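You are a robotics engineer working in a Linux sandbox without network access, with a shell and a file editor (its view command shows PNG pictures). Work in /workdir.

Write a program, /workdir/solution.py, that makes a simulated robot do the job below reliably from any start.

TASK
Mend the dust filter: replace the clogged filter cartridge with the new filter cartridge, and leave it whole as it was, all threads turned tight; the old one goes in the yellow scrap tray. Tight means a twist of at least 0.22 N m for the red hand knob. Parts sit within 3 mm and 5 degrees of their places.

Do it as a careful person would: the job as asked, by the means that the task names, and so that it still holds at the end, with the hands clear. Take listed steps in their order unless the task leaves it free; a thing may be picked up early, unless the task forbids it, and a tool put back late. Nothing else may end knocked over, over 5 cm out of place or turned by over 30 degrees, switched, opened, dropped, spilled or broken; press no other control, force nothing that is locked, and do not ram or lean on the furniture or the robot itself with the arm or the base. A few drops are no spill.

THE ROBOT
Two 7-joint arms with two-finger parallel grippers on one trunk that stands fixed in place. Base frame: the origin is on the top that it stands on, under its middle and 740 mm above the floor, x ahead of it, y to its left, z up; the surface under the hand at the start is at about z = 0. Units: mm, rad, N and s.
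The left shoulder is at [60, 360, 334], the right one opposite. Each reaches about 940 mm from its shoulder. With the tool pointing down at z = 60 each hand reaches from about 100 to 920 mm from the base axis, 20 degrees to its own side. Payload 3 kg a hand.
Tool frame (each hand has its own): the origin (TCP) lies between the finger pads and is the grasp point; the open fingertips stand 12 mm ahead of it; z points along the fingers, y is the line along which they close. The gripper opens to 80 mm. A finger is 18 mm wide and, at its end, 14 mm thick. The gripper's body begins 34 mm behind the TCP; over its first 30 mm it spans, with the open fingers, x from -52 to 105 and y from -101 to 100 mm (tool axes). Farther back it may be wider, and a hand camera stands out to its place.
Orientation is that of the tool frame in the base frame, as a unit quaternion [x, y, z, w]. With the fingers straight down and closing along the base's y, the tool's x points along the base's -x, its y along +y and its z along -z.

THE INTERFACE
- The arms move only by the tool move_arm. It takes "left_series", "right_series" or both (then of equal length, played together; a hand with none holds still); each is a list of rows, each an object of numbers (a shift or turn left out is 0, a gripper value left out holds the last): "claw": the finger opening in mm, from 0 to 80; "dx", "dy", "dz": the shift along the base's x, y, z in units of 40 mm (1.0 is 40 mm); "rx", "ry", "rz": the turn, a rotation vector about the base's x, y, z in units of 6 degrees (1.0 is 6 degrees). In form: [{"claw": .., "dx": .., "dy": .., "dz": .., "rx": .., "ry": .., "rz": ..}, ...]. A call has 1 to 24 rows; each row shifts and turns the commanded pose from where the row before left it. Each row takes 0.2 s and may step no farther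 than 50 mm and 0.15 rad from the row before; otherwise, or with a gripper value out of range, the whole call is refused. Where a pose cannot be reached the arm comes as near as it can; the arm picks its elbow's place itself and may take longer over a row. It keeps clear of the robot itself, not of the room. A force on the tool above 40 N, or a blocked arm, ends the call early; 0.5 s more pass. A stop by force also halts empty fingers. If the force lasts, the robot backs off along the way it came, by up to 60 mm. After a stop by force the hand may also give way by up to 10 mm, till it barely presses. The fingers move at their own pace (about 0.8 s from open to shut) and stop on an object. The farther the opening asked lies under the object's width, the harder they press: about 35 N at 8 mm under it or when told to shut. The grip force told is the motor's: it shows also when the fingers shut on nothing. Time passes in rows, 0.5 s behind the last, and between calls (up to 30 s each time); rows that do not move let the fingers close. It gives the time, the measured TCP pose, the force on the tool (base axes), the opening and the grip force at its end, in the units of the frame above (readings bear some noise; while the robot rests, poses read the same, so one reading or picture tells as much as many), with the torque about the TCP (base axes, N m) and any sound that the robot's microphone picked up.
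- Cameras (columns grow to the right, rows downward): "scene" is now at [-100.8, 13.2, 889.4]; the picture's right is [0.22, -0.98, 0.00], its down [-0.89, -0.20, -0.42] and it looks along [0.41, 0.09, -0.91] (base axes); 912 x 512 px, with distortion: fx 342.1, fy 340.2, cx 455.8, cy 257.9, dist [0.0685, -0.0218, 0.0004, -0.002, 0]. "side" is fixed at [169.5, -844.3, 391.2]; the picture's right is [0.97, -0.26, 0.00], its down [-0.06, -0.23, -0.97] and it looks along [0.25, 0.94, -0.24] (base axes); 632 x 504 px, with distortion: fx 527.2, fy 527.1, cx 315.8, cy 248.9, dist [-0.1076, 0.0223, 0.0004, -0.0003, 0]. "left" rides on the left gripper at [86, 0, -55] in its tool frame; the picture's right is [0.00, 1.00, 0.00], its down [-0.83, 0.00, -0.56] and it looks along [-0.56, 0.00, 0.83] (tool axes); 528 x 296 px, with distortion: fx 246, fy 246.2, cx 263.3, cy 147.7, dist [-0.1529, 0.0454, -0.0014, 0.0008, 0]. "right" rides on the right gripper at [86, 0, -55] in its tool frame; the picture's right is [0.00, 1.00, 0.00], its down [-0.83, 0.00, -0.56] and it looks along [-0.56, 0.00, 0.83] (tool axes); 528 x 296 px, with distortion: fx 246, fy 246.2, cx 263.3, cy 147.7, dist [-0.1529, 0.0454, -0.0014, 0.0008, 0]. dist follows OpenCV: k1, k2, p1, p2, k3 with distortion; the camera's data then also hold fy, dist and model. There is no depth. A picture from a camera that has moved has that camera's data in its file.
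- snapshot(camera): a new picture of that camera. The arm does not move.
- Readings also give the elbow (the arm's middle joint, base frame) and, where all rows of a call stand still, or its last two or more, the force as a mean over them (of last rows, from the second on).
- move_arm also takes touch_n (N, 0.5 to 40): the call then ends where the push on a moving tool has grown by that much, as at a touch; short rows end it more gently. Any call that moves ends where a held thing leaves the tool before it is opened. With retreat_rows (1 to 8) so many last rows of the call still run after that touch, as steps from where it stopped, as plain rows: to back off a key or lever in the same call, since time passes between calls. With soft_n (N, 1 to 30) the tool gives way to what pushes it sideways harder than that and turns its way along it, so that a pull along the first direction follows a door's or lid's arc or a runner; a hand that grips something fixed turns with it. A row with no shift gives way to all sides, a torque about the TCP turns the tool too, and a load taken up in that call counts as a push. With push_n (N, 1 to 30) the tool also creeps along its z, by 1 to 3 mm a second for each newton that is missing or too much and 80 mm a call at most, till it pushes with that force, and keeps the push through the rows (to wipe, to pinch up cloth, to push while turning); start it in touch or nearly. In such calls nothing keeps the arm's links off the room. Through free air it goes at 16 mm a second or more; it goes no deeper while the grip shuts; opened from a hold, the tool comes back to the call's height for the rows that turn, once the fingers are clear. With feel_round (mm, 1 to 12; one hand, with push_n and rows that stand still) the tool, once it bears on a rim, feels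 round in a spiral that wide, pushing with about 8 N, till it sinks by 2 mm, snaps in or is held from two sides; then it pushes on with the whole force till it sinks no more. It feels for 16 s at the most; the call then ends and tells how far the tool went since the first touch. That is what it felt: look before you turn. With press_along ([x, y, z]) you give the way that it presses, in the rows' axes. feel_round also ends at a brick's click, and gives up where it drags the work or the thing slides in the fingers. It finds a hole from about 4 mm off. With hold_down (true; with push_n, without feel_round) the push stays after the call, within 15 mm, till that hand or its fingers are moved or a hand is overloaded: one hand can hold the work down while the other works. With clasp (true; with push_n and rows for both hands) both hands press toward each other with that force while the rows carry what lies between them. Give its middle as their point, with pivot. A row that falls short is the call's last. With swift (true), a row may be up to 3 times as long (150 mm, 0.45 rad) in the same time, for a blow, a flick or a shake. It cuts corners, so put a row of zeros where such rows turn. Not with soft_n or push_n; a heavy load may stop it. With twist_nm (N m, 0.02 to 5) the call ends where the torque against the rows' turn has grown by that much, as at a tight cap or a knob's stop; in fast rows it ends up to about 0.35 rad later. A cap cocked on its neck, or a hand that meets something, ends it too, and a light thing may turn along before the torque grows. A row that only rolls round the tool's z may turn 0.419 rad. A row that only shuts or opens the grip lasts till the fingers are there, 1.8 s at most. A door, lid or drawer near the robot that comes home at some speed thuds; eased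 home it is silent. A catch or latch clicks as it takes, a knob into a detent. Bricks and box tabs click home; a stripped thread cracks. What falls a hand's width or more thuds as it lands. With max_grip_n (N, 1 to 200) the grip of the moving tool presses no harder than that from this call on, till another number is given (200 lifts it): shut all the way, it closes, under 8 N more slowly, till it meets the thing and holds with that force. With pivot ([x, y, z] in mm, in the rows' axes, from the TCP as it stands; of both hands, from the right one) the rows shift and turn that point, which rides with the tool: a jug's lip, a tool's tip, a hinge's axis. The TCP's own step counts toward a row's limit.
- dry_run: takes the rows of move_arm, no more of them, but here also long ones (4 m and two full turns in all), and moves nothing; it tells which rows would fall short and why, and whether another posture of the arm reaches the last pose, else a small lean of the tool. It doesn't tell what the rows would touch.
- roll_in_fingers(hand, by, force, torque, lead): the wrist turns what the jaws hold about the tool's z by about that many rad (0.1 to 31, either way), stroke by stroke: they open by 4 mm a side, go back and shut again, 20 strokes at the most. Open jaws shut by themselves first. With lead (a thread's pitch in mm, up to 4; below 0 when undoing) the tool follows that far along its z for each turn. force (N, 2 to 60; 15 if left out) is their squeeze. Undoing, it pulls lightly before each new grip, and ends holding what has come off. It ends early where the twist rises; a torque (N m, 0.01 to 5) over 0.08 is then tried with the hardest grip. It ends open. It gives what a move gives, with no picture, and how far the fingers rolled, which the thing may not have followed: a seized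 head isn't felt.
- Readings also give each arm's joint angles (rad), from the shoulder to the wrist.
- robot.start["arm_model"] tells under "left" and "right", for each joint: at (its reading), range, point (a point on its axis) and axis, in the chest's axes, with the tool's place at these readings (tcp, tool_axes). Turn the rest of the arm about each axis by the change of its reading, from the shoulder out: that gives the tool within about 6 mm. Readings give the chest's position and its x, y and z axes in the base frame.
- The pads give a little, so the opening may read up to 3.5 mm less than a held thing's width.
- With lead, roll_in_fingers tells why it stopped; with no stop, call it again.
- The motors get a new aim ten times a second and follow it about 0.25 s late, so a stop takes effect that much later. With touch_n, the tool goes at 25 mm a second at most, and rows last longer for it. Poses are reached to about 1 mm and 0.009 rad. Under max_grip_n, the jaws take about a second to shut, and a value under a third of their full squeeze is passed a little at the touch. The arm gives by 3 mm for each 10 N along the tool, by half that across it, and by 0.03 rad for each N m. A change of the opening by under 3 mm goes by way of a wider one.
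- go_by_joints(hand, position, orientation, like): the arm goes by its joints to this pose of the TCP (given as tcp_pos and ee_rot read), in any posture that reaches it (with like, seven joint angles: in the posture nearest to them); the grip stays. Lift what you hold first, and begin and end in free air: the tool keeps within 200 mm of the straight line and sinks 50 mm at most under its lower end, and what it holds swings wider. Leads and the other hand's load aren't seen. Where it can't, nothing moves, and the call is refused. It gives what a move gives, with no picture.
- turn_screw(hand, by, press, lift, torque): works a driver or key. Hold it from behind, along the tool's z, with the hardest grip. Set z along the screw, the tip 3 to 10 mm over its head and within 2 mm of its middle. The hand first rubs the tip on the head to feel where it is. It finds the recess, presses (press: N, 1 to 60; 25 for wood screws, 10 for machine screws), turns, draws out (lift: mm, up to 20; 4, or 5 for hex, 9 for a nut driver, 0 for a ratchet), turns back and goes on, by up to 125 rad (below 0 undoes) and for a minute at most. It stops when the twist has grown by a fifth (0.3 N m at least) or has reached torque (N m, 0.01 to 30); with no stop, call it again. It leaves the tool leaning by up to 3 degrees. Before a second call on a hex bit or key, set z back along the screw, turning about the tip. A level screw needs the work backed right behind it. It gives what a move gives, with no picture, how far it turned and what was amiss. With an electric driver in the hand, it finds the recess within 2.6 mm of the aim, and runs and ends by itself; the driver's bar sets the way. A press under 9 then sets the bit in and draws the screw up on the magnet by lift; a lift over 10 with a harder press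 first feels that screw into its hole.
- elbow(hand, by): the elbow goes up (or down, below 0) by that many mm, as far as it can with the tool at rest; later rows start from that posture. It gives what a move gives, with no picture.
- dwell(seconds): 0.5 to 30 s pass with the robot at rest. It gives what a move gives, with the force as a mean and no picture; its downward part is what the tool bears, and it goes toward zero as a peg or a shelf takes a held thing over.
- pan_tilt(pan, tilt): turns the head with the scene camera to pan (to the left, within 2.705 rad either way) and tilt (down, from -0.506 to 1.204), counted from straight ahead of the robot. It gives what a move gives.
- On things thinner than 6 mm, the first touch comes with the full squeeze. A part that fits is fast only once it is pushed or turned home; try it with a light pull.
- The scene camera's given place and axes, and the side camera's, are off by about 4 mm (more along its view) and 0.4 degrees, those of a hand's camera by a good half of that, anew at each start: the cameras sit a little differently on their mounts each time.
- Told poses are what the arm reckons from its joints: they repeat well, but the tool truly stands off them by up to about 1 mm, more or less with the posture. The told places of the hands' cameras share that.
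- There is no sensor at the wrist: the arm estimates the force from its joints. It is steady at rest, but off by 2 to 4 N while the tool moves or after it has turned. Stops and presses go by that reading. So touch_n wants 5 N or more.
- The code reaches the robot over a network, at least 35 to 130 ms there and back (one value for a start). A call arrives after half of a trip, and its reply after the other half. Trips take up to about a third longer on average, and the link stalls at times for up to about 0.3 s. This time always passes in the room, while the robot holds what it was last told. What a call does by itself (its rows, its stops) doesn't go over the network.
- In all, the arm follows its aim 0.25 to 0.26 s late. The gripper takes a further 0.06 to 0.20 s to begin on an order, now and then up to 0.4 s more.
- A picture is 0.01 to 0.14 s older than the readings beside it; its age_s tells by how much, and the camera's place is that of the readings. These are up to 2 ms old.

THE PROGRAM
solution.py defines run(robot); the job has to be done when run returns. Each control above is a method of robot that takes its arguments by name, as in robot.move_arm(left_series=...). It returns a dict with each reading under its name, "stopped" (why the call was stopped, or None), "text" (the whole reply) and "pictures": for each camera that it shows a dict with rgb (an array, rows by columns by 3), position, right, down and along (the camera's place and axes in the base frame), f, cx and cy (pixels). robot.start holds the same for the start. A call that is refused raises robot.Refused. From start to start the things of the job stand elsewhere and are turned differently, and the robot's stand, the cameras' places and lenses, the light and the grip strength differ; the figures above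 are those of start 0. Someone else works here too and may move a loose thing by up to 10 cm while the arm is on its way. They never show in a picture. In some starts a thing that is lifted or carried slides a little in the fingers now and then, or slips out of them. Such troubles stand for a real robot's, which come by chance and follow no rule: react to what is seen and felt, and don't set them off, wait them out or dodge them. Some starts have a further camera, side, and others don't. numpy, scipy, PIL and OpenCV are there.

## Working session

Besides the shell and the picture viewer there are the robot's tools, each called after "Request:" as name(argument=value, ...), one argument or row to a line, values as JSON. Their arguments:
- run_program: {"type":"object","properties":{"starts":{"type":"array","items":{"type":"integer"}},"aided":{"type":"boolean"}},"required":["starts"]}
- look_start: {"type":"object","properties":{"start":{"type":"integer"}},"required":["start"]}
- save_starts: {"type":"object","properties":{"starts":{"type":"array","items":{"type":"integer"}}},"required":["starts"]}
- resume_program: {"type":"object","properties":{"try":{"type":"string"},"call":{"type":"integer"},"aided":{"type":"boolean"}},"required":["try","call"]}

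Start 0 reads:
time: 0.0
left_tcp_pos: [539.6, 242.3, 420.6]
left_ee_rot: [0.0, 1.0, 0.0, 0.0]
left_wrist_force: [0.0, 0.0, 0.0]
left_ft_torque: [0.0, 0.0, 0.0]
left_finger_gap: 79.9
left_grasp_force: 0.0
left_joint angles: [0.127, -0.213, 0.103, 2.077, 0.023, 1.278, 0.222]
left_elbow: [72.0, 350.0, 659.8]
right_tcp_pos: [634.6, -198.2, 434.3]
right_ee_rot: [0.001, 1.0, 0.0, 0.0]
right_wrist_force: [0.0, 0.0, 0.0]
right_ft_torque: [0.0, 0.0, 0.0]
right_finger_gap: 79.9
right_grasp_force: 0.1
right_joint angles: [0.202, 0.108, 0.077, 1.669, -0.009, 1.365, 0.281]
right_elbow: [172.0, -330.1, 639.1]
chest position: [0.1, -0.0, 334.0]
chest axes: [[1.0, -0.0002, 0.0], [0.0002, 1.0, 0.0], [0.0, 0.0, 1.0]]
head pan, tilt: [0.22, 1.143]
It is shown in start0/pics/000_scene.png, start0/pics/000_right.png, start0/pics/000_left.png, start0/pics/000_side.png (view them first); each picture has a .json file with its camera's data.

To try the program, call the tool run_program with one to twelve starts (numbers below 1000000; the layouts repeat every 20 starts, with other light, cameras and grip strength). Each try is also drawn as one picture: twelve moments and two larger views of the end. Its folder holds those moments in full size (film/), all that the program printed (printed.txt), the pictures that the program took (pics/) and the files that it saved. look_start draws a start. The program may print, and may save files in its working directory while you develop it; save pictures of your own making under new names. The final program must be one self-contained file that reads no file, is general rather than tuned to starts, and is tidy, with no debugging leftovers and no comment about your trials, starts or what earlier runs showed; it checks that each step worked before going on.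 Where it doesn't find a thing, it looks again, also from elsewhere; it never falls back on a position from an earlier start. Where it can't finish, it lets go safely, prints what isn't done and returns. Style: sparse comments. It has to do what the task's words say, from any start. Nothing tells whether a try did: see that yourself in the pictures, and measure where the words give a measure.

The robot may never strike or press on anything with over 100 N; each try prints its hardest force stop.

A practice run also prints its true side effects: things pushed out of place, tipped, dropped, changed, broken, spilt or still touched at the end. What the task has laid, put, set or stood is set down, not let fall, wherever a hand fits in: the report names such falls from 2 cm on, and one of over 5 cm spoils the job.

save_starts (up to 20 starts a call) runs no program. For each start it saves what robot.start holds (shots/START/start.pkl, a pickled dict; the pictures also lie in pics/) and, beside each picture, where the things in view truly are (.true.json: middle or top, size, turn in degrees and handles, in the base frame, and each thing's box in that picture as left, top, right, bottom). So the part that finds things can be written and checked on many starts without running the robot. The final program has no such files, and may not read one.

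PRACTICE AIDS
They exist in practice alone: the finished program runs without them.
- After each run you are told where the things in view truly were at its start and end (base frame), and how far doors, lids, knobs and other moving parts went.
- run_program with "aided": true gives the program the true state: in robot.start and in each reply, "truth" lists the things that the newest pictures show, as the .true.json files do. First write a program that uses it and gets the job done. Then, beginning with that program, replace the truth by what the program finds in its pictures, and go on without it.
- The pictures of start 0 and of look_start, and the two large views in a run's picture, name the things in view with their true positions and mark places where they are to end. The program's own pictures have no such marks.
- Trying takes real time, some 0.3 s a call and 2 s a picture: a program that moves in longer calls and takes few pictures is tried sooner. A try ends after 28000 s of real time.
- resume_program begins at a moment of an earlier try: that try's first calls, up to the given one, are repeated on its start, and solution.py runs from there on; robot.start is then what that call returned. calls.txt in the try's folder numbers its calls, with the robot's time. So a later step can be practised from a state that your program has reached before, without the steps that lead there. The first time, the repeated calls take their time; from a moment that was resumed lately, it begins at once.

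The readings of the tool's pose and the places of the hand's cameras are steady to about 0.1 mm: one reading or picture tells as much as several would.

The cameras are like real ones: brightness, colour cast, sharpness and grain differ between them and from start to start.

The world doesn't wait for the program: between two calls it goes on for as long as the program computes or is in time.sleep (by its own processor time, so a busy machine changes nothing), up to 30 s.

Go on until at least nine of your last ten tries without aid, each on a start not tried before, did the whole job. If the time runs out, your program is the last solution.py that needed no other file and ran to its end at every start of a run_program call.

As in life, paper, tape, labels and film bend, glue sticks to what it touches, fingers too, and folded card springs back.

```bash
cd /workdir; ls -laR . | head -50; cat start0/pics/*.json; nproc; python3 -c "import cv2, scipy, numpy; print(cv2.__version__, scipy.__version__, numpy.__version__)"
```

```text
.:
total 16
drwxr-xr-x  4 agent agent 4096 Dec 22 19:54 .
drwxr-xr-x 22 root  root  4096 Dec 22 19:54 ..
drwxr-xr-x  2 agent agent 4096 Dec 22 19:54 pics
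drwxr-xr-x  3 agent agent 4096 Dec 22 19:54 start0

./pics:
total 8
drwxr-xr-x 2 agent agent 4096 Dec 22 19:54 .
drwxr-xr-x 4 agent agent 4096 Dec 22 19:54 ..

./start0:
total 12
drwxr-xr-x 3 agent agent 4096 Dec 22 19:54 .
drwxr-xr-x 4 agent agent 4096 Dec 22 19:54 ..
drwxr-xr-x 2 agent agent 4096 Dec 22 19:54 pics

./start0/pics:
total 1304
drwxr-xr-x 2 agent agent   4096 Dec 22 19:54 .
drwxr-xr-x 3 agent agent   4096 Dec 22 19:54 ..
-rw-r--r-- 1 agent agent    270 Jan  1  1970 000_left.json
-rw-r--r-- 1 agent agent 171584 Jan  1  1970 000_left.png
-rw-r--r-- 1 agent agent    274 Jan  1  1970 000_right.json
-rw-r--r-- 1 agent agent 160407 Jan  1  1970 000_right.png
-rw-r--r-- 1 agent agent    273 Jan  1  1970 000_scene.json
-rw-r--r-- 1 agent agent 531503 Jan  1  1970 000_scene.png
-rw-r--r-- 1 agent agent    272 Jan  1  1970 000_side.json
-rw-r--r-- 1 agent agent 438840 Jan  1  1970 000_side.png
{"position": [453.3, 243.1, 475.9], "right": [-0.0003, 1.0, -0.0003], "down": [0.8275, 0.0005, 0.5615], "along": [0.5615, -0.0, -0.8275], "f": 246.0, "cx": 263.3, "cy": 147.7, "fy": 246.2, "dist": [-0.1529, 0.0454, -0.0014, 0.0008, 0], "model": "radial", "age_s": 0.045}{"position": [548.4, -198.4, 489.2], "right": [0.0006, 1.0, -0.0001], "down": [0.8273, -0.0004, 0.5617], "along": [0.5617, -0.0004, -0.8273], "f": 246.0, "cx": 263.3, "cy": 147.7, "fy": 246.2, "dist": [-0.1529, 0.0454, -0.0014, 0.0008, 0], "model": "radial", "age_s": 0.035}{"position": [-100.8, 13.2, 889.4], "right": [0.2175, -0.9761, 0.0], "down": [-0.8879, -0.1978, -0.4154], "along": [0.4055, 0.0903, -0.9096], "f": 342.1, "cx": 455.8, "cy": 257.9, "fy": 340.2, "dist": [0.0685, -0.0218, 0.0004, -0.002, 0], "model": "radial", "age_s": 0.035}{"position": [169.5, -844.3, 391.2], "right": [0.9663, -0.2575, 0.0], "down":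 [-0.062, -0.2327, -0.9706], "along": [0.2499, 0.9378, -0.2409], "f": 527.2, "cx": 315.8, "cy": 248.9, "fy": 527.1, "dist": [-0.1076, 0.0223, 0.0004, -0.0003, 0], "model": "radial", "age_s": 0.1}2
4.12.0 1.16.1 2.3.5
```

View /workdir/start0/pics/000_scene.png

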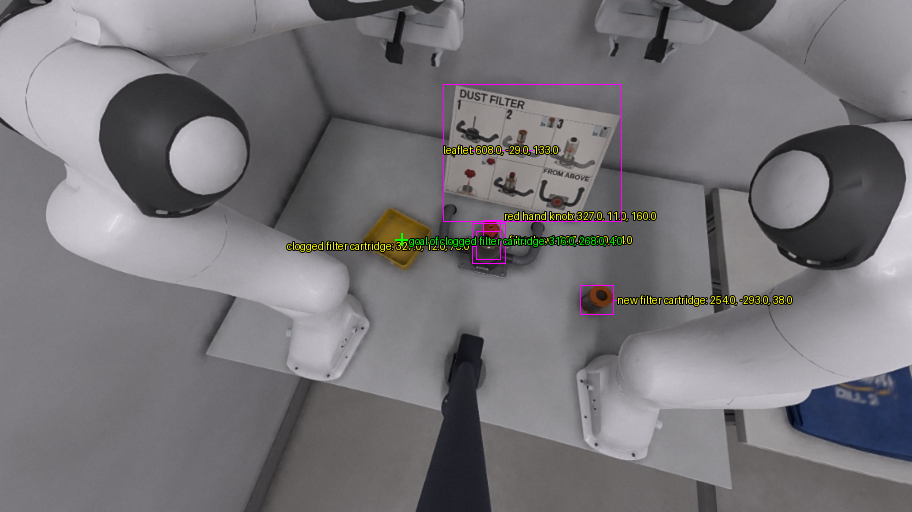

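View /workdir/start0/pics/000_right.png

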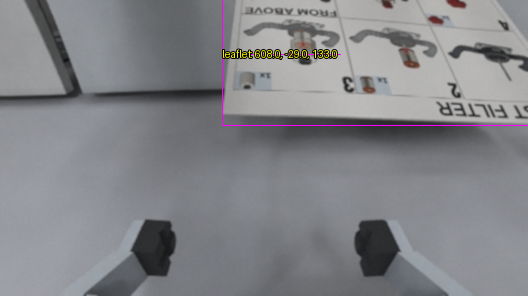

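View /workdir/start0/pics/000_left.png

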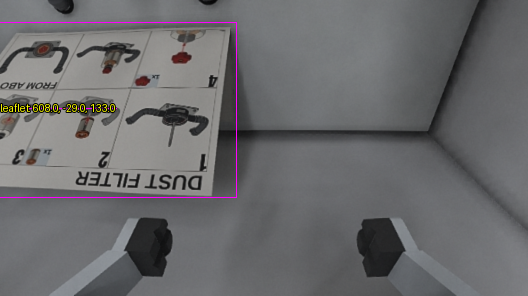

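View /workdir/start0/pics/000_side.png

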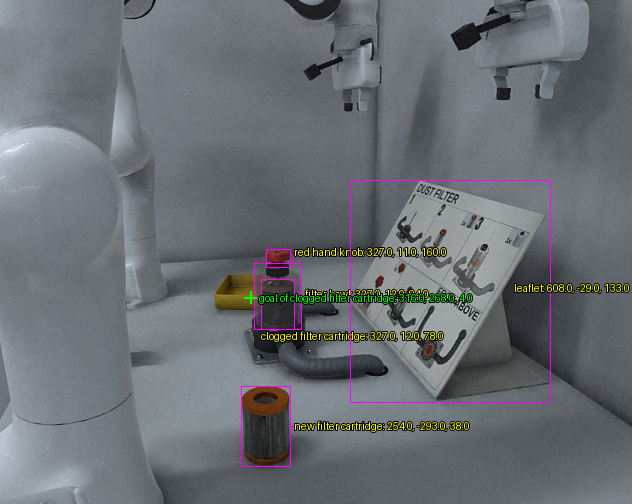

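Request:
save_starts(
  starts=[0,1,2,3,4,5,6,7,8,9,10,11,12,13,14,15,16,17,18,19],
)

```text
shots/0: start.pkl, pics/000_scene.true.json, pics/000_right.true.json, pics/000_left.true.json, pics/000_side.true.json
shots/1: start.pkl, pics/000_scene.true.json, pics/000_right.true.json, pics/000_left.true.json, pics/000_side.true.json
shots/2: start.pkl, pics/000_scene.true.json, pics/000_right.true.json, pics/000_left.true.json, pics/000_side.true.json
shots/3: start.pkl, pics/000_scene.true.json, pics/000_right.true.json, pics/000_left.true.json, pics/000_side.true.json
shots/4: start.pkl, pics/000_scene.true.json, pics/000_right.true.json, pics/000_left.true.json, pics/000_side.true.json
shots/5: start.pkl, pics/000_scene.true.json, pics/000_right.true.json, pics/000_left.true.json, pics/000_side.true.json
shots/6: start.pkl, pics/000_scene.true.json, pics/000_right.true.json, pics/000_left.true.json, pics/000_side.true.json
shots/7: start.pkl, pics/000_scene.true.json, pics/000_right.true.json, pics/000_left.true.json, pics/000_side.true.json
shots/8: start.pkl, pics/000_scene.true.json, pics/000_right.true.json, pics/000_left.true.json, pics/000_side.true.json
shots/9: start.pkl, pics/000_scene.true.json, pics/000_right.true.json, pics/000_left.true.json, pics/000_side.true.json
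shots/10: start.pkl, pics/000_scene.true.json, pics/000_right.true.json, pics/000_left.true.json, pics/000_side.true.json
shots/11: start.pkl, pics/000_scene.true.json, pics/000_right.true.json, pics/000_left.true.json, pics/000_side.true.json
shots/12: start.pkl, pics/000_scene.true.json, pics/000_right.true.json, pics/000_left.true.json, pics/000_side.true.json
shots/13: start.pkl, pics/000_scene.true.json, pics/000_right.true.json, pics/000_left.true.json, pics/000_side.true.json
shots/14: start.pkl, pics/000_scene.true.json, pics/000_right.true.json, pics/000_left.true.json, pics/000_side.true.json
shots/15: start.pkl, pics/000_scene.true.json, pics/000_right.true.json, pics/000_left.true.json, pics/000_side.true.json
shots/16: start.pkl, pics/000_scene.true.json, pics/000_right.true.json, pics/000_left.true.json, pics/000_side.true.json
shots/17: start.pkl, pics/000_scene.true.json, pics/000_right.true.json, pics/000_left.true.json, pics/000_side.true.json
shots/18: start.pkl, pics/000_scene.true.json, pics/000_right.true.json, pics/000_left.true.json, pics/000_side.true.json
shots/19: start.pkl, pics/000_scene.true.json, pics/000_right.true.json, pics/000_left.true.json, pics/000_side.true.json
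```

```bash
cd /workdir; ls -R shots/0; cat shots/0/pics/000_scene.true.json; python3 -c "
import pickle
d=pickle.load(open('shots/0/start.pkl','rb'))
for k,v in d.items():
    if k=='pictures':
        for c,p in v.items(): print(c,{a:(b if a!='rgb' else b.shape) for a,b in p.items()})
    else: print(repr(k),v)
"
```

```text
shots/0:
pics
start.pkl

shots/0/pics:
000_left.json
000_left.png
000_left.true.json
000_right.json
000_right.png
000_right.true.json
000_scene.json
000_scene.png
000_scene.true.json
000_side.json
000_side.png
000_side.true.json
{"time_s": 0.0, "things": [{"name": "new filter cartridge", "centre": [254.0, -293.0, 38.0], "size": [56.0, 56.0, 75.0], "yaw": -88.0, "tilt": 0, "foot_top_z": [0.0, 75.0], "box": [580, 285, 613, 314]}, {"name": "filter bowl", "centre": [327.0, 12.0, 94.0], "size": [80.0, 80.0, 108.0], "yaw": -90.0, "tilt": 0, "foot_top_z": [40.0, 148.0], "box": [472, 223, 505, 263]}, {"name": "red hand knob", "centre": [327.0, 11.0, 160.0], "size": [40.0, 43.0, 24.0], "yaw": -90.0, "tilt": 0, "foot_top_z": [148.0, 172.0], "box": [483, 220, 500, 238]}, {"name": "clogged filter cartridge", "centre": [327.0, 12.0, 78.0], "size": [56.0, 56.0, 75.0], "yaw": -90.0, "tilt": 0, "foot_top_z": [40.0, 115.0], "box": [476, 231, 500, 259]}, {"name": "tray", "top": [316.0, 268.0, 4.0], "size": [144.0, 134.0], "yaw": -107.0}, {"name": "leaflet", "centre": [608.0, -29.0, 133.0], "size": [420.0, 193.0, 265.0], "yaw": -91.0, "tilt": 0, "foot_top_z": [0.0, 265.0], "box": [443, 84, 621, 221]}]}'stopped' None
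'text' time: 0.0
left_tcp_pos: [539.6, 242.3, 420.6]
left_ee_rot: [0.0, 1.0, 0.0, 0.0]
left_wrist_force: [0.0, 0.0, 0.0]
left_ft_torque: [0.0, 0.0, 0.0]
left_finger_gap: 79.9
left_grasp_force: 0.0
left_joint angles: [0.127, -0.213, 0.103, 2.077, 0.023, 1.278, 0.222]
left_elbow: [72.0, 350.0, 659.8]
right_tcp_pos: [634.6, -198.2, 434.3]
right_ee_rot: [0.001, 1.0, 0.0, 0.0]
right_wrist_force: [0.0, 0.0, 0.0]
right_ft_torque: [0.0, 0.0, 0.0]
right_finger_gap: 79.9
right_grasp_force: 0.1
right_joint angles: [0.202, 0.108, 0.077, 1.669, -0.009, 1.365, 0.281]
right_elbow: [172.0, -330.1, 639.1]
chest position: [0.1, -0.0, 334.0]
chest axes: [[1.0, -0.0002, 0.0], [0.0002, 1.0, 0.0], [0.0, 0.0, 1.0]]
head pan, tilt: [0.22, 1.143]
'time' 0.0
'left_tcp_pos' [539.6, 242.3, 420.6]
'left_ee_rot' [0.0, 1.0, 0.0, 0.0]
'left_wrist_force' [0.0, 0.0, 0.0]
'left_ft_torque' [0.0, 0.0, 0.0]
'left_finger_gap' 79.9
'left_grasp_force' 0.0
'left_joint angles' [0.127, -0.213, 0.103, 2.077, 0.023, 1.278, 0.222]
'left_elbow' [72.0, 350.0, 659.8]
'right_tcp_pos' [634.6, -198.2, 434.3]
'right_ee_rot' [0.001, 1.0, 0.0, 0.0]
'right_wrist_force' [0.0, 0.0, 0.0]
'right_ft_torque' [0.0, 0.0, 0.0]
'right_finger_gap' 79.9
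'right_grasp_force' 0.1
'right_joint angles' [0.202, 0.108, 0.077, 1.669, -0.009, 1.365, 0.281]
'right_elbow' [172.0, -330.1, 639.1]
'chest position' [0.1, -0.0, 334.0]
'chest axes' [[1.0, -0.0002, 0.0], [0.0002, 1.0, 0.0], [0.0, 0.0, 1.0]]
'head pan, tilt' [0.22, 1.143]
scene {'position': array([-100.8,   13.2,  889.4]), 'right': array([ 0.2175, -0.9761,  0.    ]), 'down': array([-0.8879, -0.1978, -0.4154]), 'along': array([ 0.4055,  0.0903, -0.9096]), 'f': 342.1, 'cx': 455.8, 'cy': 257.9, 'fy': 340.2, 'dist': array([ 0.0685, -0.0218,  0.0004, -0.002 ,  0.    ]), 'model': 'radial', 'age_s': 0.035, 'rgb': (512, 912, 3)}
right {'position': array([ 548.4, -198.4,  489.2]), 'right': array([ 6.e-04,  1.e+00, -1.e-04]), 'down': array([ 8.273e-01, -4.000e-04,  5.617e-01]), 'along': array([ 5.617e-01, -4.000e-04, -8.273e-01]), 'f': 246.0, 'cx': 263.3, 'cy': 147.7, 'fy': 246.2, 'dist': array([-0.1529,  0.0454, -0.0014,  0.0008,  0.    ]), 'model': 'radial', 'age_s': 0.035, 'rgb': (296, 528, 3)}
left {'position': array([453.3, 243.1, 475.9]), 'right': array([-3.e-04,  1.e+00, -3.e-04]), 'down': array([8.275e-01, 5.000e-04, 5.615e-01]), 'along': array([ 0.5615, -0.    , -0.8275]), 'f': 246.0, 'cx': 263.3, 'cy': 147.7, 'fy': 246.2, 'dist': array([-0.1529,  0.0454, -0.0014,  0.0008,  0.    ]), 'model': 'radial', 'age_s': 0.045, 'rgb': (296, 528, 3)}
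side {'position': array([ 169.5, -844.3,  391.2]), 'right': array([ 0.9663, -0.2575,  0.    ]), 'down': array([-0.062 , -0.2327, -0.9706]), 'along': array([ 0.2499,  0.9378, -0.2409]), 'f': 527.2, 'cx': 315.8, 'cy': 248.9, 'fy': 527.1, 'dist': array([-0.1076,  0.0223,  0.0004, -0.0003,  0.    ]), 'model': 'radial', 'age_s': 0.1, 'rgb': (504, 632, 3)}
'arm_model' {'left': {'at': [0.12758, -0.21258, 0.10332, 2.07694, 0.02304, 1.27688, 0.22218], 'range': [[-2.86234, 2.86234], [-1.72788, 1.72788], [-2.86234, 2.86234], [0.10472, 3.03687], [-2.86234, 2.86234], [-0.57596, 3.12414], [-3.64774, 2.07694]], 'point': [[60.0, 360.0, 0.0], [60.0, 360.0, 0.0], [-6.2, 368.5, 308.9], [72.3, 349.8, 326.2], [453.7, 261.9, 293.7], [453.7, 261.9, 293.7], [539.5, 242.5, 186.7]], 'axis': [[0.0, 0.0, -1.0], [0.1272, 0.9919, 0.0], [0.2094, -0.0268, -0.9775], [0.2265, 0.9738, 0.0218], [-0.9335, 0.2106, 0.2903], [0.22, 0.9755, -0.0002], [0.0006, 0.0001, 1.0]], 'slides': [False, False, False, False, False, False, False], 'tcp': [539.4, 242.5, 86.6], 'tool_axes': [[-1.0, -0.0004, 0.0006], [-0.0004, 1.0, -0.0001], [-0.0006, -0.0001, -1.0]]}, 'right': {'at': [0.20246, 0.10891, 0.07679, 1.66871, -0.00855, 1.36432, 0.28135], 'range': [[-2.86234, 2.86234], [-1.72788, 1.72788], [-2.86234, 2.86234], [0.10472, 3.03687], [-2.86234, 2.86234], [-0.57596, 3.12414], [-3.64774, 2.07694]], 'point': [[60.0, -360.0, 0.0], [60.0, -360.0, 0.0], [93.6, -353.1, 314.2], [172.5, -330.5, 305.2], [550.1, -222.4, 307.3], [550.1, -222.4, 307.3], [634.6, -198.0, 200.3]], 'axis': [[0.0, 0.0, 1.0], [-0.201, 0.9796, 0.0], [0.1064, 0.0218, 0.9941], [-0.2752, 0.9614, 0.0083], [0.9405, 0.271, -0.2049], [-0.2769, 0.9609, -0.0001], [0.0, -0.0001, -1.0]], 'slides': [False, False, False, False, False, False, False], 'tcp': [634.6, -198.0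, 100.3], 'tool_axes': [[-1.0, 0.0007, 0.0], [0.0007, 1.0, -0.0001], [0.0, -0.0001, -1.0]]}}
```

```bash
cd /workdir; python3 -c "
import pickle,json,glob
for s in range(20):
    d=pickle.load(open(f'shots/{s}/start.pkl','rb'))
    print(s, list(d['pictures']), d['pictures']['scene']['position'], d['head pan, tilt'] if 'head pan, tilt' in d else '', d['left_tcp_pos'], d['right_tcp_pos'])
    t=json.load(open(f'shots/{s}/pics/000_scene.true.json'))
    for x in (t if isinstance(t,list) else t.get('things',t)):
        print('    ',x)
" | cut -c1-260
```

```text
0 ['scene', 'right', 'left', 'side'] [-100.8   13.2  889.4] [0.22, 1.143] [539.6, 242.3, 420.6] [634.6, -198.2, 434.3]
     {'name': 'new filter cartridge', 'centre': [254.0, -293.0, 38.0], 'size': [56.0, 56.0, 75.0], 'yaw': -88.0, 'tilt': 0, 'foot_top_z': [0.0, 75.0], 'box': [580, 285, 613, 314]}
     {'name': 'filter bowl', 'centre': [327.0, 12.0, 94.0], 'size': [80.0, 80.0, 108.0], 'yaw': -90.0, 'tilt': 0, 'foot_top_z': [40.0, 148.0], 'box': [472, 223, 505, 263]}
     {'name': 'red hand knob', 'centre': [327.0, 11.0, 160.0], 'size': [40.0, 43.0, 24.0], 'yaw': -90.0, 'tilt': 0, 'foot_top_z': [148.0, 172.0], 'box': [483, 220, 500, 238]}
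     {'name': 'clogged filter cartridge', 'centre': [327.0, 12.0, 78.0], 'size': [56.0, 56.0, 75.0], 'yaw': -90.0, 'tilt': 0, 'foot_top_z': [40.0, 115.0], 'box': [476, 231, 500, 259]}
     {'name': 'tray', 'top': [316.0, 268.0, 4.0], 'size': [144.0, 134.0], 'yaw': -107.0}
     {'name': 'leaflet', 'centre': [608.0, -29.0, 133.0], 'size': [420.0, 193.0, 265.0], 'yaw': -91.0, 'tilt': 0, 'foot_top_z': [0.0, 265.0], 'box': [443, 84, 621, 221]}
1 ['scene', 'right', 'left', 'side'] [-156.3 -841.9 1031.4]  [544.2, 74.5, 350.3] [445.1, -307.4, 415.8]
     {'name': 'new filter cartridge', 'centre': [278.0, -199.0, 38.0], 'size': [56.0, 56.0, 75.0], 'yaw': 142.0, 'tilt': 0, 'foot_top_z': [0.0, 75.0], 'box': [497, 364, 530, 414]}
     {'name': 'filter bowl', 'centre': [327.0, -88.0, 94.0], 'size': [80.0, 80.0, 108.0], 'yaw': -90.0, 'tilt': 0, 'foot_top_z': [40.0, 148.0], 'box': [486, 293, 530, 352]}
     {'name': 'red hand knob', 'centre': [327.0, -89.0, 160.0], 'size': [40.0, 43.0, 24.0], 'yaw': -90.0, 'tilt': 0, 'foot_top_z': [148.0, 172.0], 'box': [498, 282, 522, 303]}
     {'name': 'clogged filter cartridge', 'centre': [327.0, -88.0, 78.0], 'size': [56.0, 56.0, 75.0], 'yaw': -90.0, 'tilt': 0, 'foot_top_z': [40.0, 115.0], 'box': [492, 304, 523, 348]}
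     {'name': 'tray', 'top': [180.0, 151.0, 4.0], 'size': [144.0, 134.0], 'yaw': -62.0}
     {'name': 'leaflet', 'centre': [600.0, -138.0, 133.0], 'size': [420.0, 193.0, 265.0], 'yaw': -94.0, 'tilt': 0, 'foot_top_z': [0.0, 265.0], 'box': [543, 158, 765, 417]}
2 ['scene', 'right', 'left', 'side'] [  15.5 -663.   796.5]  [571.4, 149.9, 376.9] [567.6, -305.4, 373.9]
     {'name': 'new filter cartridge', 'centre': [199.0, -266.0, 38.0], 'size': [56.0, 56.0, 75.0], 'yaw': 57.0, 'tilt': 0, 'foot_top_z': [0.0, 75.0], 'box': [396, 369, 443, 439]}
     {'name': 'filter bowl', 'centre': [227.0, -38.0, 94.0], 'size': [80.0, 80.0, 108.0], 'yaw': -90.0, 'tilt': 0, 'foot_top_z': [40.0, 148.0], 'box': [327, 215, 390, 295]}
     {'name': 'red hand knob', 'centre': [227.0, -39.0, 160.0], 'size': [40.0, 43.0, 24.0], 'yaw': -90.0, 'tilt': 0, 'foot_top_z': [148.0, 172.0], 'box': [337, 200, 370, 229]}
     {'name': 'clogged filter cartridge', 'centre': [227.0, -38.0, 78.0], 'size': [56.0, 56.0, 75.0], 'yaw': -90.0, 'tilt': 0, 'foot_top_z': [40.0, 115.0], 'box': [336, 230, 382, 290]}
     {'name': 'tray', 'top': [282.0, 290.0, 4.0], 'size': [144.0, 134.0], 'yaw': -51.0}
     {'name': 'leaflet', 'centre': [487.0, -158.0, 133.0], 'size': [420.0, 193.0, 265.0], 'yaw': -87.0, 'tilt': 0, 'foot_top_z': [0.0, 265.0], 'box': [427, 50, 742, 412]}
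3 ['scene', 'right', 'left', 'side'] [-105.2   13.9  876.2] [0.25, 1.234] [481.0, 62.3, 368.2] [481.3, -395.1, 362.9]
     {'name': 'new filter cartridge', 'centre': [193.0, -229.0, 38.0], 'size': [56.0, 56.0, 75.0], 'yaw': 124.0, 'tilt': 0, 'foot_top_z': [0.0, 75.0], 'box': [566, 271, 600, 301]}
     {'name': 'filter bowl', 'centre': [277.0, -88.0, 94.0], 'size': [80.0, 80.0, 108.0], 'yaw': -90.0, 'tilt': 0, 'foot_top_z': [40.0, 148.0], 'box': [515, 211, 556, 256]}
     {'name': 'red hand knob', 'centre': [277.0, -89.0, 160.0], 'size': [40.0, 43.0, 24.0], 'yaw': -90.0, 'tilt': 0, 'foot_top_z': [148.0, 172.0], 'box': [532, 211, 553, 230]}
     {'name': 'clogged filter cartridge', 'centre': [277.0, -88.0, 78.0], 'size': [56.0, 56.0, 75.0], 'yaw': -90.0, 'tilt': 0, 'foot_top_z': [40.0, 115.0], 'box': [520, 219, 549, 252]}
     {'name': 'tray', 'top': [139.0, 177.0, 4.0], 'size': [144.0, 134.0], 'yaw': -52.0}
     {'name': 'leaflet', 'centre': [531.0, -177.0, 133.0], 'size': [420.0, 193.0, 265.0], 'yaw': -95.0, 'tilt': 0, 'foot_top_z': [0.0, 265.0], 'box': [495, 56, 724, 224]}
4 ['scene', 'right', 'left', 'side'] [ 313.8 -777.9  769.8]  [543.6, 221.3, 422.7] [570.1, -289.6, 442.1]
     {'name': 'new filter cartridge', 'centre': [247.0, -203.0, 38.0], 'size': [56.0, 56.0, 75.0], 'yaw': 90.0, 'tilt': 0, 'foot_top_z': [0.0, 75.0], 'box': [355, 423, 402, 494]}
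     {'name': 'filter bowl', 'centre': [277.0, 12.0, 94.0], 'size': [80.0, 80.0, 108.0], 'yaw': -90.0, 'tilt': 0, 'foot_top_z': [40.0, 148.0], 'box': [375, 288, 429, 360]}
     {'name': 'red hand knob', 'centre': [277.0, 11.0, 160.0], 'size': [40.0, 43.0, 24.0], 'yaw': -90.0, 'tilt': 0, 'foot_top_z': [148.0, 172.0], 'box': [386, 272, 415, 296]}
     {'name': 'clogged filter cartridge', 'centre': [277.0, 12.0, 78.0], 'size': [56.0, 56.0, 75.0], 'yaw': -90.0, 'tilt': 0, 'foot_top_z': [40.0, 115.0], 'box': [383, 300, 422, 357]}
     {'name': 'tray', 'top': [127.0, 155.0, 4.0], 'size': [144.0, 134.0], 'yaw': -95.0}
     {'name': 'leaflet', 'centre': [550.0, 111.0, 133.0], 'size': [420.0, 193.0, 265.0], 'yaw': -93.0, 'tilt': 0, 'foot_top_z': [0.0, 265.0], 'box': [500, 130, 645, 410]}
5 ['scene', 'right', 'left', 'side'] [  -7.  -656.8  781.2]  [579.2, 34.7, 390.6] [468.9, -372.9, 356.9]
     {'name': 'new filter cartridge', 'centre': [208.0, -281.0, 38.0], 'size': [56.0, 56.0, 75.0], 'yaw': 143.0, 'tilt': 0, 'foot_top_z': [0.0, 75.0], 'box': [397, 406, 446, 480]}
     {'name': 'filter bowl', 'centre': [327.0, -88.0, 94.0], 'size': [80.0, 80.0, 108.0], 'yaw': -90.0, 'tilt': 0, 'foot_top_z': [40.0, 148.0], 'box': [387, 242, 446, 320]}
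     {'name': 'red hand knob', 'centre': [327.0, -89.0, 160.0], 'size': [40.0, 43.0, 24.0], 'yaw': -90.0, 'tilt': 0, 'foot_top_z': [148.0, 172.0], 'box': [399, 225, 432, 254]}
     {'name': 'clogged filter cartridge', 'centre': [327.0, -88.0, 78.0], 'size': [56.0, 56.0, 75.0], 'yaw': -90.0, 'tilt': 0, 'foot_top_z': [40.0, 115.0], 'box': [396, 256, 438, 316]}
     {'name': 'tray', 'top': [249.0, 175.0, 4.0], 'size': [144.0, 134.0], 'yaw': -118.0}
     {'name': 'leaflet', 'centre': [577.0, -199.0, 133.0], 'size': [420.0, 193.0, 265.0], 'yaw': -91.0, 'tilt': 0, 'foot_top_z': [0.0, 265.0], 'box': [467, 69, 797, 424]}
6 ['scene', 'right', 'left', 'side'] [ 143.2 -670.6  796.6]  [556.0, 157.7, 409.8] [565.5, -265.3, 379.3]
     {'name': 'new filter cartridge', 'centre': [243.0, -328.0, 38.0], 'size': [56.0, 56.0, 75.0], 'yaw': -129.0, 'tilt': 0, 'foot_top_z': [0.0, 75.0], 'box': [390, 407, 432, 468]}
     {'name': 'filter bowl', 'centre': [277.0, -38.0, 94.0], 'size': [80.0, 80.0, 108.0], 'yaw': -90.0, 'tilt': 0, 'foot_top_z': [40.0, 148.0], 'box': [334, 236, 387, 302]}
     {'name': 'red hand knob', 'centre': [277.0, -39.0, 160.0], 'size': [40.0, 43.0, 24.0], 'yaw': -90.0, 'tilt': 0, 'foot_top_z': [148.0, 172.0], 'box': [343, 224, 370, 248]}
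     {'name': 'clogged filter cartridge', 'centre': [277.0, -38.0, 78.0], 'size': [56.0, 56.0, 75.0], 'yaw': -90.0, 'tilt': 0, 'foot_top_z': [40.0, 115.0], 'box': [342, 248, 381, 299]}
     {'name': 'tray', 'top': [292.0, 247.0, 4.0], 'size': [144.0, 134.0], 'yaw': -88.0}
     {'name': 'leaflet', 'centre': [552.0, -62.0, 133.0], 'size': [420.0, 193.0, 265.0], 'yaw': -91.0, 'tilt': 0, 'foot_top_z': [0.0, 265.0], 'box': [418, 76, 630, 363]}
7 ['scene', 'right', 'left', 'side'] [  86. -761.  850.]  [479.8, 73.3, 441.0] [481.4, -354.2, 381.6]
     {'name': 'new filter cartridge', 'centre': [314.0, -463.0, 38.0], 'size': [56.0, 56.0, 75.0], 'yaw': -164.0, 'tilt': 0, 'foot_top_z': [0.0, 75.0], 'box': [510, 419, 553, 477]}
     {'name': 'filter bowl', 'centre': [327.0, -88.0, 94.0], 'size': [80.0, 80.0, 108.0], 'yaw': -90.0, 'tilt': 0, 'foot_top_z': [40.0, 148.0], 'box': [428, 223, 473, 281]}
     {'name': 'red hand knob', 'centre': [327.0, -89.0, 160.0], 'size': [40.0, 43.0, 24.0], 'yaw': -90.0, 'tilt': 0, 'foot_top_z': [148.0, 172.0], 'box': [440, 210, 463, 232]}
     {'name': 'clogged filter cartridge', 'centre': [327.0, -88.0, 78.0], 'size': [56.0, 56.0, 75.0], 'yaw': -90.0, 'tilt': 0, 'foot_top_z': [40.0, 115.0], 'box': [436, 233, 466, 278]}
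     {'name': 'tray', 'top': [238.0, 159.0, 4.0], 'size': [144.0, 134.0], 'yaw': -67.0}
     {'name': 'leaflet', 'centre': [596.0, -63.0, 133.0], 'size': [420.0, 193.0, 265.0], 'yaw': -87.0, 'tilt': 0, 'foot_top_z': [0.0, 265.0], 'box': [483, 72, 670, 327]}
8 ['scene', 'right', 'left', 'side'] [ 452.7 -549.5  795.5]  [477.2, 493.5, 413.5] [484.7, 18.5, 419.6]
     {'name': 'new filter cartridge', 'centre': [190.0, -194.0, 38.0], 'size': [56.0, 56.0, 75.0], 'yaw': 104.0, 'tilt': 0, 'foot_top_z': [0.0, 75.0], 'box': [314, 412, 363, 477]}
     {'name': 'filter bowl', 'centre': [327.0, 112.0, 94.0], 'size': [80.0, 80.0, 108.0], 'yaw': -90.0, 'tilt': 0, 'foot_top_z': [40.0, 148.0], 'box': [463, 249, 514, 316]}
     {'name': 'red hand knob', 'centre': [327.0, 111.0, 160.0], 'size': [40.0, 43.0, 24.0], 'yaw': -90.0, 'tilt': 0, 'foot_top_z': [148.0, 172.0], 'box': [475, 235, 502, 260]}
     {'name': 'clogged filter cartridge', 'centre': [327.0, 112.0, 78.0], 'size': [56.0, 56.0, 75.0], 'yaw': -90.0, 'tilt': 0, 'foot_top_z': [40.0, 115.0], 'box': [470, 261, 506, 312]}
     {'name': 'tray', 'top': [329.0, 418.0, 4.0], 'size': [144.0, 134.0], 'yaw': -68.0}
     {'name': 'leaflet', 'centre': [607.0, 169.0, 133.0], 'size': [420.0, 193.0, 265.0], 'yaw': -89.0, 'tilt': 0, 'foot_top_z': [0.0, 265.0], 'box': [587, 126, 759, 448]}
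     {'name': 'yellow scrap tray', 'centre': [329.0, 418.0, 18.0], 'size': [150.0, 140.0, 35.0], 'yaw': -68.0, 'tilt': 0, 'foot_top_z': [0.0, 35.0], 'box': [482, 171, 563, 232]}
9 ['scene', 'right', 'left', 'side'] [ 473.  -715.9  687.3]  [605.3, 296.8, 406.5] [547.3, -265.3, 397.0]
     {'name': 'new filter cartridge', 'centre': [337.0, -219.0, 38.0], 'size': [56.0, 56.0, 75.0], 'yaw': -62.0, 'tilt': 0, 'foot_top_z': [0.0, 75.0], 'box': [440, 408, 485, 481]}
     {'name': 'filter bowl', 'centre': [327.0, 12.0, 94.0], 'size': [80.0, 80.0, 108.0], 'yaw': -90.0, 'tilt': 0, 'foot_top_z': [40.0, 148.0], 'box': [470, 271, 523, 342]}
     {'name': 'red hand knob', 'centre': [327.0, 11.0, 160.0], 'size': [40.0, 43.0, 24.0], 'yaw': -90.0, 'tilt': 0, 'foot_top_z': [148.0, 172.0], 'box': [483, 254, 511, 278]}
     {'name': 'clogged filter cartridge', 'centre': [327.0, 12.0, 78.0], 'size': [56.0, 56.0, 75.0], 'yaw': -90.0, 'tilt': 0, 'foot_top_z': [40.0, 115.0], 'box': [478, 283, 515, 340]}
     {'name': 'tray', 'top': [219.0, 235.0, 4.0], 'size': [144.0, 134.0], 'yaw': -128.0}
     {'name': 'leaflet', 'centre': [588.0, -43.0, 133.0], 'size': [420.0, 193.0, 265.0], 'yaw': -98.0, 'tilt': 0, 'foot_top_z': [0.0, 265.0], 'box': [555, 253, 752, 520]}
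10 ['scene', 'right', 'left', 'side'] [-106.    -4.8  884.6] [-0.089, 1.227] [502.4, 277.0, 401.6] [455.5, -166.0, 416.8]
     {'name': 'new filter cartridge', 'centre': [97.0, -99.0, 38.0], 'size': [56.0, 56.0, 75.0], 'yaw': 117.0, 'tilt': 0, 'foot_top_z': [0.0, 75.0], 'box': [471, 278, 494, 304]}
     {'name': 'filter bowl', 'centre': [227.0, -38.0, 94.0], 'size': [80.0, 80.0, 108.0], 'yaw': -90.0, 'tilt': 0, 'foot_top_z': [40.0, 148.0], 'box': [439, 221, 471, 260]}
     {'name': 'red hand knob', 'centre': [227.0, -39.0, 160.0], 'size': [40.0, 43.0, 24.0], 'yaw': -90.0, 'tilt': 0, 'foot_top_z': [148.0, 172.0], 'box': [447, 219, 464, 238]}
     {'name': 'clogged filter cartridge', 'centre': [227.0, -38.0, 78.0], 'size': [56.0, 56.0, 75.0], 'yaw': -90.0, 'tilt': 0, 'foot_top_z': [40.0, 115.0], 'box': [444, 230, 466, 257]}
     {'name': 'tray', 'top': [296.0, 260.0, 4.0], 'size': [144.0, 134.0], 'yaw': -75.0}
     {'name': 'leaflet', 'centre': [495.0, -80.0, 133.0], 'size': [420.0, 193.0, 265.0], 'yaw': -89.0, 'tilt': 0, 'foot_top_z': [0.0, 265.0], 'box': [372, 82, 544, 205]}
     {'name': 'yellow scrap tray', 'centre': [296.0, 260.0, 18.0], 'size': [150.0, 140.0, 35.0], 'yaw': -75.0, 'tilt': 0, 'foot_top_z': [0.0, 35.0], 'box': [315, 207, 381, 267]}
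11 ['scene', 'right', 'left', 'side'] [ 171.3 -727.2  769. ]  [609.6, 126.7, 349.3] [531.2, -264.7, 356.9]
     {'name': 'new filter cartridge', 'centre': [256.0, -353.0, 38.0], 'size': [56.0, 56.0, 75.0], 'yaw': -157.0, 'tilt': 0, 'foot_top_z': [0.0, 75.0], 'box': [429, 417, 470, 481]}
     {'name': 'filter bowl', 'centre': [327.0, -38.0, 94.0], 'size': [80.0, 80.0, 108.0], 'yaw': -90.0, 'tilt': 0, 'foot_top_z': [40.0, 148.0], 'box': [424, 235, 470, 297]}
     {'name': 'red hand knob', 'centre': [327.0, -39.0, 160.0], 'size': [40.0, 43.0, 24.0], 'yaw': -90.0, 'tilt': 0, 'foot_top_z': [148.0, 172.0], 'box': [435, 221, 460, 244]}
     {'name': 'clogged filter cartridge', 'centre': [327.0, -38.0, 78.0], 'size': [56.0, 56.0, 75.0], 'yaw': -90.0, 'tilt': 0, 'foot_top_z': [40.0, 115.0], 'box': [432, 247, 463, 294]}
     {'name': 'tray', 'top': [362.0, 262.0, 4.0], 'size': [144.0, 134.0], 'yaw': -121.0}
     {'name': 'leaflet', 'centre': [600.0, 9.0, 133.0], 'size': [420.0, 193.0, 265.0], 'yaw': -91.0, 'tilt': 0, 'foot_top_z': [0.0, 265.0], 'box': [499, 85, 676, 347]}
     {'name': 'yellow scrap tray', 'centre': [362.0, 262.0, 18.0], 'size': [150.0, 140.0, 35.0], 'yaw': -121.0, 'tilt': 0, 'foot_top_z': [0.0, 35.0], 'box': [393, 167, 470, 224]}
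12 ['scene', 'right', 'left', 'side'] [ -408.4 -1346.7  1210.9]  [557.3, 155.8, 413.0] [561.1, -373.2, 388.7]
     {'name': 'new filter cartridge', 'centre': [43.0, -160.0, 38.0], 'size': [56.0, 56.0, 75.0], 'yaw': 171.0, 'tilt': 0, 'foot_top_z': [0.0, 75.0], 'box': [380, 300, 404, 336]}
     {'name': 'filter bowl', 'centre': [327.0, -88.0, 94.0], 'size': [80.0, 80.0, 108.0], 'yaw': -90.0, 'tilt': 0, 'foot_top_z': [40.0, 148.0], 'box': [462, 235, 492, 275]}
     {'name': 'red hand knob', 'centre': [327.0, -89.0, 160.0], 'size': [40.0, 43.0, 24.0], 'yaw': -90.0, 'tilt': 0, 'foot_top_z': [148.0, 172.0], 'box': [469, 225, 486, 240]}
     {'name': 'clogged filter cartridge', 'centre': [327.0, -88.0, 78.0], 'size': [56.0, 56.0, 75.0], 'yaw': -90.0, 'tilt': 0, 'foot_top_z': [40.0, 115.0], 'box': [466, 243, 487, 275]}
     {'name': 'tray', 'top': [246.0, 157.0, 4.0], 'size': [144.0, 134.0], 'yaw': -60.0}
     {'name': 'leaflet', 'centre': [583.0, -216.0, 133.0], 'size': [420.0, 193.0, 265.0], 'yaw': -94.0, 'tilt': 0, 'foot_top_z': [0.0, 265.0], 'box': [513, 157, 660, 336]}
13 ['scene', 'right', 'left', 'side'] [ 209.  -791.2  785.2]  [620.5, 136.5, 399.3] [576.5, -384.5, 435.2]
     {'name': 'new filter cartridge', 'centre': [265.0, -215.0, 38.0], 'size': [56.0, 56.0, 75.0], 'yaw': 87.0, 'tilt': 0, 'foot_top_z': [0.0, 75.0], 'box': [366, 412, 412, 483]}
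     {'name': 'filter bowl', 'centre': [327.0, -88.0, 94.0], 'size': [80.0, 80.0, 108.0], 'yaw': -90.0, 'tilt': 0, 'foot_top_z': [40.0, 148.0], 'box': [387, 311, 444, 387]}
     {'name': 'red hand knob', 'centre': [327.0, -89.0, 160.0], 'size': [40.0, 43.0, 24.0], 'yaw': -90.0, 'tilt': 0, 'foot_top_z': [148.0, 172.0], 'box': [399, 294, 431, 321]}
     {'name': 'clogged filter cartridge', 'centre': [327.0, -88.0, 78.0], 'size': [56.0, 56.0, 75.0], 'yaw': -90.0, 'tilt': 0, 'foot_top_z': [40.0, 115.0], 'box': [396, 324, 436, 383]}
     {'name': 'tray', 'top': [232.0, 179.0, 4.0], 'size': [144.0, 134.0], 'yaw': -83.0}
     {'name': 'leaflet', 'centre': [614.0, -76.0, 133.0], 'size': [420.0, 193.0, 265.0], 'yaw': -89.0, 'tilt': 0, 'foot_top_z': [0.0, 265.0], 'box': [495, 142, 739, 472]}
14 ['scene', 'right', 'left', 'side'] [-237.2  415.8  763.8]  [555.9, 18.8, 368.6] [492.9, -361.7, 385.7]
     {'name': 'new filter cartridge', 'centre': [129.0, -172.0, 38.0], 'size': [56.0, 56.0, 75.0], 'yaw': -140.0, 'tilt': 0, 'foot_top_z': [0.0, 75.0], 'box': [469, 278, 496, 321]}
     {'name': 'filter bowl', 'centre': [277.0, -88.0, 94.0], 'size': [80.0, 80.0, 108.0], 'yaw': -90.0, 'tilt': 0, 'foot_top_z': [40.0, 148.0], 'box': [377, 249, 420, 304]}
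     {'name': 'red hand knob', 'centre': [277.0, -89.0, 160.0], 'size': [40.0, 43.0, 24.0], 'yaw': -90.0, 'tilt': 0, 'foot_top_z': [148.0, 172.0], 'box': [385, 238, 407, 257]}
     {'name': 'clogged filter cartridge', 'centre': [277.0, -88.0, 78.0], 'size': [56.0, 56.0, 75.0], 'yaw': -90.0, 'tilt': 0, 'foot_top_z': [40.0, 115.0], 'box': [384, 259, 414, 302]}
     {'name': 'tray', 'top': [134.0, 102.0, 4.0], 'size': [144.0, 134.0], 'yaw': -86.0}
     {'name': 'leaflet', 'centre': [549.0, -112.0, 133.0], 'size': [420.0, 193.0, 265.0], 'yaw': -89.0, 'tilt': 0, 'foot_top_z': [0.0, 265.0], 'box': [191, 108, 409, 322]}
15 ['scene', 'right', 'left', 'side'] [ -17.3 -657.6  692.4]  [608.5, 202.1, 425.4] [514.4, -242.5, 348.4]
     {'name': 'new filter cartridge', 'centre': [322.0, -315.0, 38.0], 'size': [56.0, 56.0, 75.0], 'yaw': 29.0, 'tilt': 0, 'foot_top_z': [0.0, 75.0], 'box': [480, 405, 521, 469]}
     {'name': 'filter bowl', 'centre': [327.0, 12.0, 94.0], 'size': [80.0, 80.0, 108.0], 'yaw': -90.0, 'tilt': 0, 'foot_top_z': [40.0, 148.0], 'box': [362, 265, 410, 327]}
     {'name': 'red hand knob', 'centre': [327.0, 11.0, 160.0], 'size': [40.0, 43.0, 24.0], 'yaw': -90.0, 'tilt': 0, 'foot_top_z': [148.0, 172.0], 'box': [371, 251, 396, 273]}
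     {'name': 'clogged filter cartridge', 'centre': [327.0, 12.0, 78.0], 'size': [56.0, 56.0, 75.0], 'yaw': -90.0, 'tilt': 0, 'foot_top_z': [40.0, 115.0], 'box': [370, 277, 403, 325]}
     {'name': 'tray', 'top': [379.0, 308.0, 4.0], 'size': [144.0, 134.0], 'yaw': -59.0}
     {'name': 'leaflet', 'centre': [605.0, 40.0, 133.0], 'size': [420.0, 193.0, 265.0], 'yaw': -86.0, 'tilt': 0, 'foot_top_z': [0.0, 265.0], 'box': [401, 126, 605, 343]}
16 ['scene', 'right', 'left', 'side'] [ 353.5 -738.6 1161.5]  [456.7, 241.4, 441.8] [567.8, -205.0, 384.6]
     {'name': 'new filter cartridge', 'centre': [217.0, -249.0, 38.0], 'size': [56.0, 56.0, 75.0], 'yaw': 114.0, 'tilt': 0, 'foot_top_z': [0.0, 75.0], 'box': [375, 398, 411, 445]}
     {'name': 'filter bowl', 'centre': [327.0, 12.0, 94.0], 'size': [80.0, 80.0, 108.0], 'yaw': -90.0, 'tilt': 0, 'foot_top_z': [40.0, 148.0], 'box': [441, 258, 483, 314]}
     {'name': 'red hand knob', 'centre': [327.0, 11.0, 160.0], 'size': [40.0, 43.0, 24.0], 'yaw': -90.0, 'tilt': 0, 'foot_top_z': [148.0, 172.0], 'box': [450, 251, 473, 272]}
     {'name': 'clogged filter cartridge', 'centre': [327.0, 12.0, 78.0], 'size': [56.0, 56.0, 75.0], 'yaw': -90.0, 'tilt': 0, 'foot_top_z': [40.0, 115.0], 'box': [447, 269, 477, 310]}
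     {'name': 'tray', 'top': [403.0, 328.0, 4.0], 'size': [144.0, 134.0], 'yaw': -63.0}
     {'name': 'leaflet', 'centre': [583.0, -77.0, 133.0], 'size': [420.0, 193.0, 265.0], 'yaw': -98.0, 'tilt': 0, 'foot_top_z': [0.0, 265.0], 'box': [529, 250, 652, 468]}
     {'name': 'yellow scrap tray', 'centre': [403.0, 328.0, 18.0], 'size': [150.0, 140.0, 35.0], 'yaw': -63.0, 'tilt': 0, 'foot_top_z': [0.0, 35.0], 'box': [461, 172, 542, 225]}
17 ['scene', 'right', 'left', 'side'] [-101.2    6.   888.1] [0.101, 1.164] [586.3, 296.9, 352.8] [551.8, -258.2, 425.8]
     {'name': 'new filter cartridge', 'centre': [168.0, -252.0, 38.0], 'size': [56.0, 56.0, 75.0], 'yaw': -56.0, 'tilt': 0, 'foot_top_z': [0.0, 75.0], 'box': [557, 289, 589, 320]}
     {'name': 'filter bowl', 'centre': [327.0, 12.0, 94.0], 'size': [80.0, 80.0, 108.0], 'yaw': -90.0, 'tilt': 0, 'foot_top_z': [40.0, 148.0], 'box': [457, 210, 490, 251]}
     {'name': 'red hand knob', 'centre': [327.0, 11.0, 160.0], 'size': [40.0, 43.0, 24.0], 'yaw': -90.0, 'tilt': 0, 'foot_top_z': [148.0, 172.0], 'box': [465, 205, 483, 223]}
     {'name': 'clogged filter cartridge', 'centre': [327.0, 12.0, 78.0], 'size': [56.0, 56.0, 75.0], 'yaw': -90.0, 'tilt': 0, 'foot_top_z': [40.0, 115.0], 'box': [461, 218, 484, 247]}
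     {'name': 'tray', 'top': [299.0, 294.0, 4.0], 'size': [144.0, 134.0], 'yaw': -96.0}
     {'name': 'leaflet', 'centre': [587.0, 3.0, 133.0], 'size': [420.0, 193.0, 265.0], 'yaw': -96.0, 'tilt': 0, 'foot_top_z': [0.0, 265.0], 'box': [407, 68, 580, 207]}
     {'name': 'yellow scrap tray', 'centre': [299.0, 294.0, 18.0], 'size': [150.0, 140.0, 35.0], 'yaw': -96.0, 'tilt': 0, 'foot_top_z': [0.0, 35.0], 'box': [332, 212, 401, 270]}
18 ['scene', 'right', 'left', 'side'] [-104.3   14.1  886.8] [0.248, 1.187] [595.9, 243.3, 359.4] [532.8, -265.7, 386.1]
     {'name': 'new filter cartridge', 'centre': [230.0, -248.0, 38.0], 'size': [56.0, 56.0, 75.0], 'yaw': -138.0, 'tilt': 0, 'foot_top_z': [0.0, 75.0], 'box': [579, 270, 613, 301]}
     {'name': 'filter bowl', 'centre': [227.0, -38.0, 94.0], 'size': [80.0, 80.0, 108.0], 'yaw': -90.0, 'tilt': 0, 'foot_top_z': [40.0, 148.0], 'box': [493, 237, 532, 281]}
     {'name': 'red hand knob', 'centre': [227.0, -39.0, 160.0], 'size': [40.0, 43.0, 24.0], 'yaw': -90.0, 'tilt': 0, 'foot_top_z': [148.0, 172.0], 'box': [507, 237, 528, 257]}
     {'name': 'clogged filter cartridge', 'centre': [227.0, -38.0, 78.0], 'size': [56.0, 56.0, 75.0], 'yaw': -90.0, 'tilt': 0, 'foot_top_z': [40.0, 115.0], 'box': [498, 245, 526, 278]}
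     {'name': 'tray', 'top': [267.0, 237.0, 4.0], 'size': [144.0, 134.0], 'yaw': -73.0}
     {'name': 'leaflet', 'centre': [503.0, -58.0, 133.0], 'size': [420.0, 193.0, 265.0], 'yaw': -87.0, 'tilt': 0, 'foot_top_z': [0.0, 265.0], 'box': [452, 80, 659, 226]}
19 ['scene', 'right', 'left', 'side'] [   8.2 -664.1  687.9]  [531.1, 239.8, 444.9] [500.0, -253.2, 357.2]
     {'name': 'new filter cartridge', 'centre': [325.0, -250.0, 38.0], 'size': [56.0, 56.0, 75.0], 'yaw': 69.0, 'tilt': 0, 'foot_top_z': [0.0, 75.0], 'box': [485, 412, 527, 479]}
     {'name': 'filter bowl', 'centre': [327.0, 12.0, 94.0], 'size': [80.0, 80.0, 108.0], 'yaw': -90.0, 'tilt': 0, 'foot_top_z': [40.0, 148.0], 'box': [398, 285, 446, 350]}
     {'name': 'red hand knob', 'centre': [327.0, 11.0, 160.0], 'size': [40.0, 43.0, 24.0], 'yaw': -90.0, 'tilt': 0, 'foot_top_z': [148.0, 172.0], 'box': [408, 270, 434, 292]}
     {'name': 'clogged filter cartridge', 'centre': [327.0, 12.0, 78.0], 'size': [56.0, 56.0, 75.0], 'yaw': -90.0, 'tilt': 0, 'foot_top_z': [40.0, 115.0], 'box': [405, 297, 439, 348]}
     {'name': 'tray', 'top': [252.0, 228.0, 4.0], 'size': [144.0, 134.0], 'yaw': -76.0}
     {'name': 'leaflet', 'centre': [617.0, -29.0, 133.0], 'size': [420.0, 193.0, 265.0], 'yaw': -89.0, 'tilt': 0, 'foot_top_z': [0.0, 265.0], 'box': [467, 150, 706, 407]}
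```

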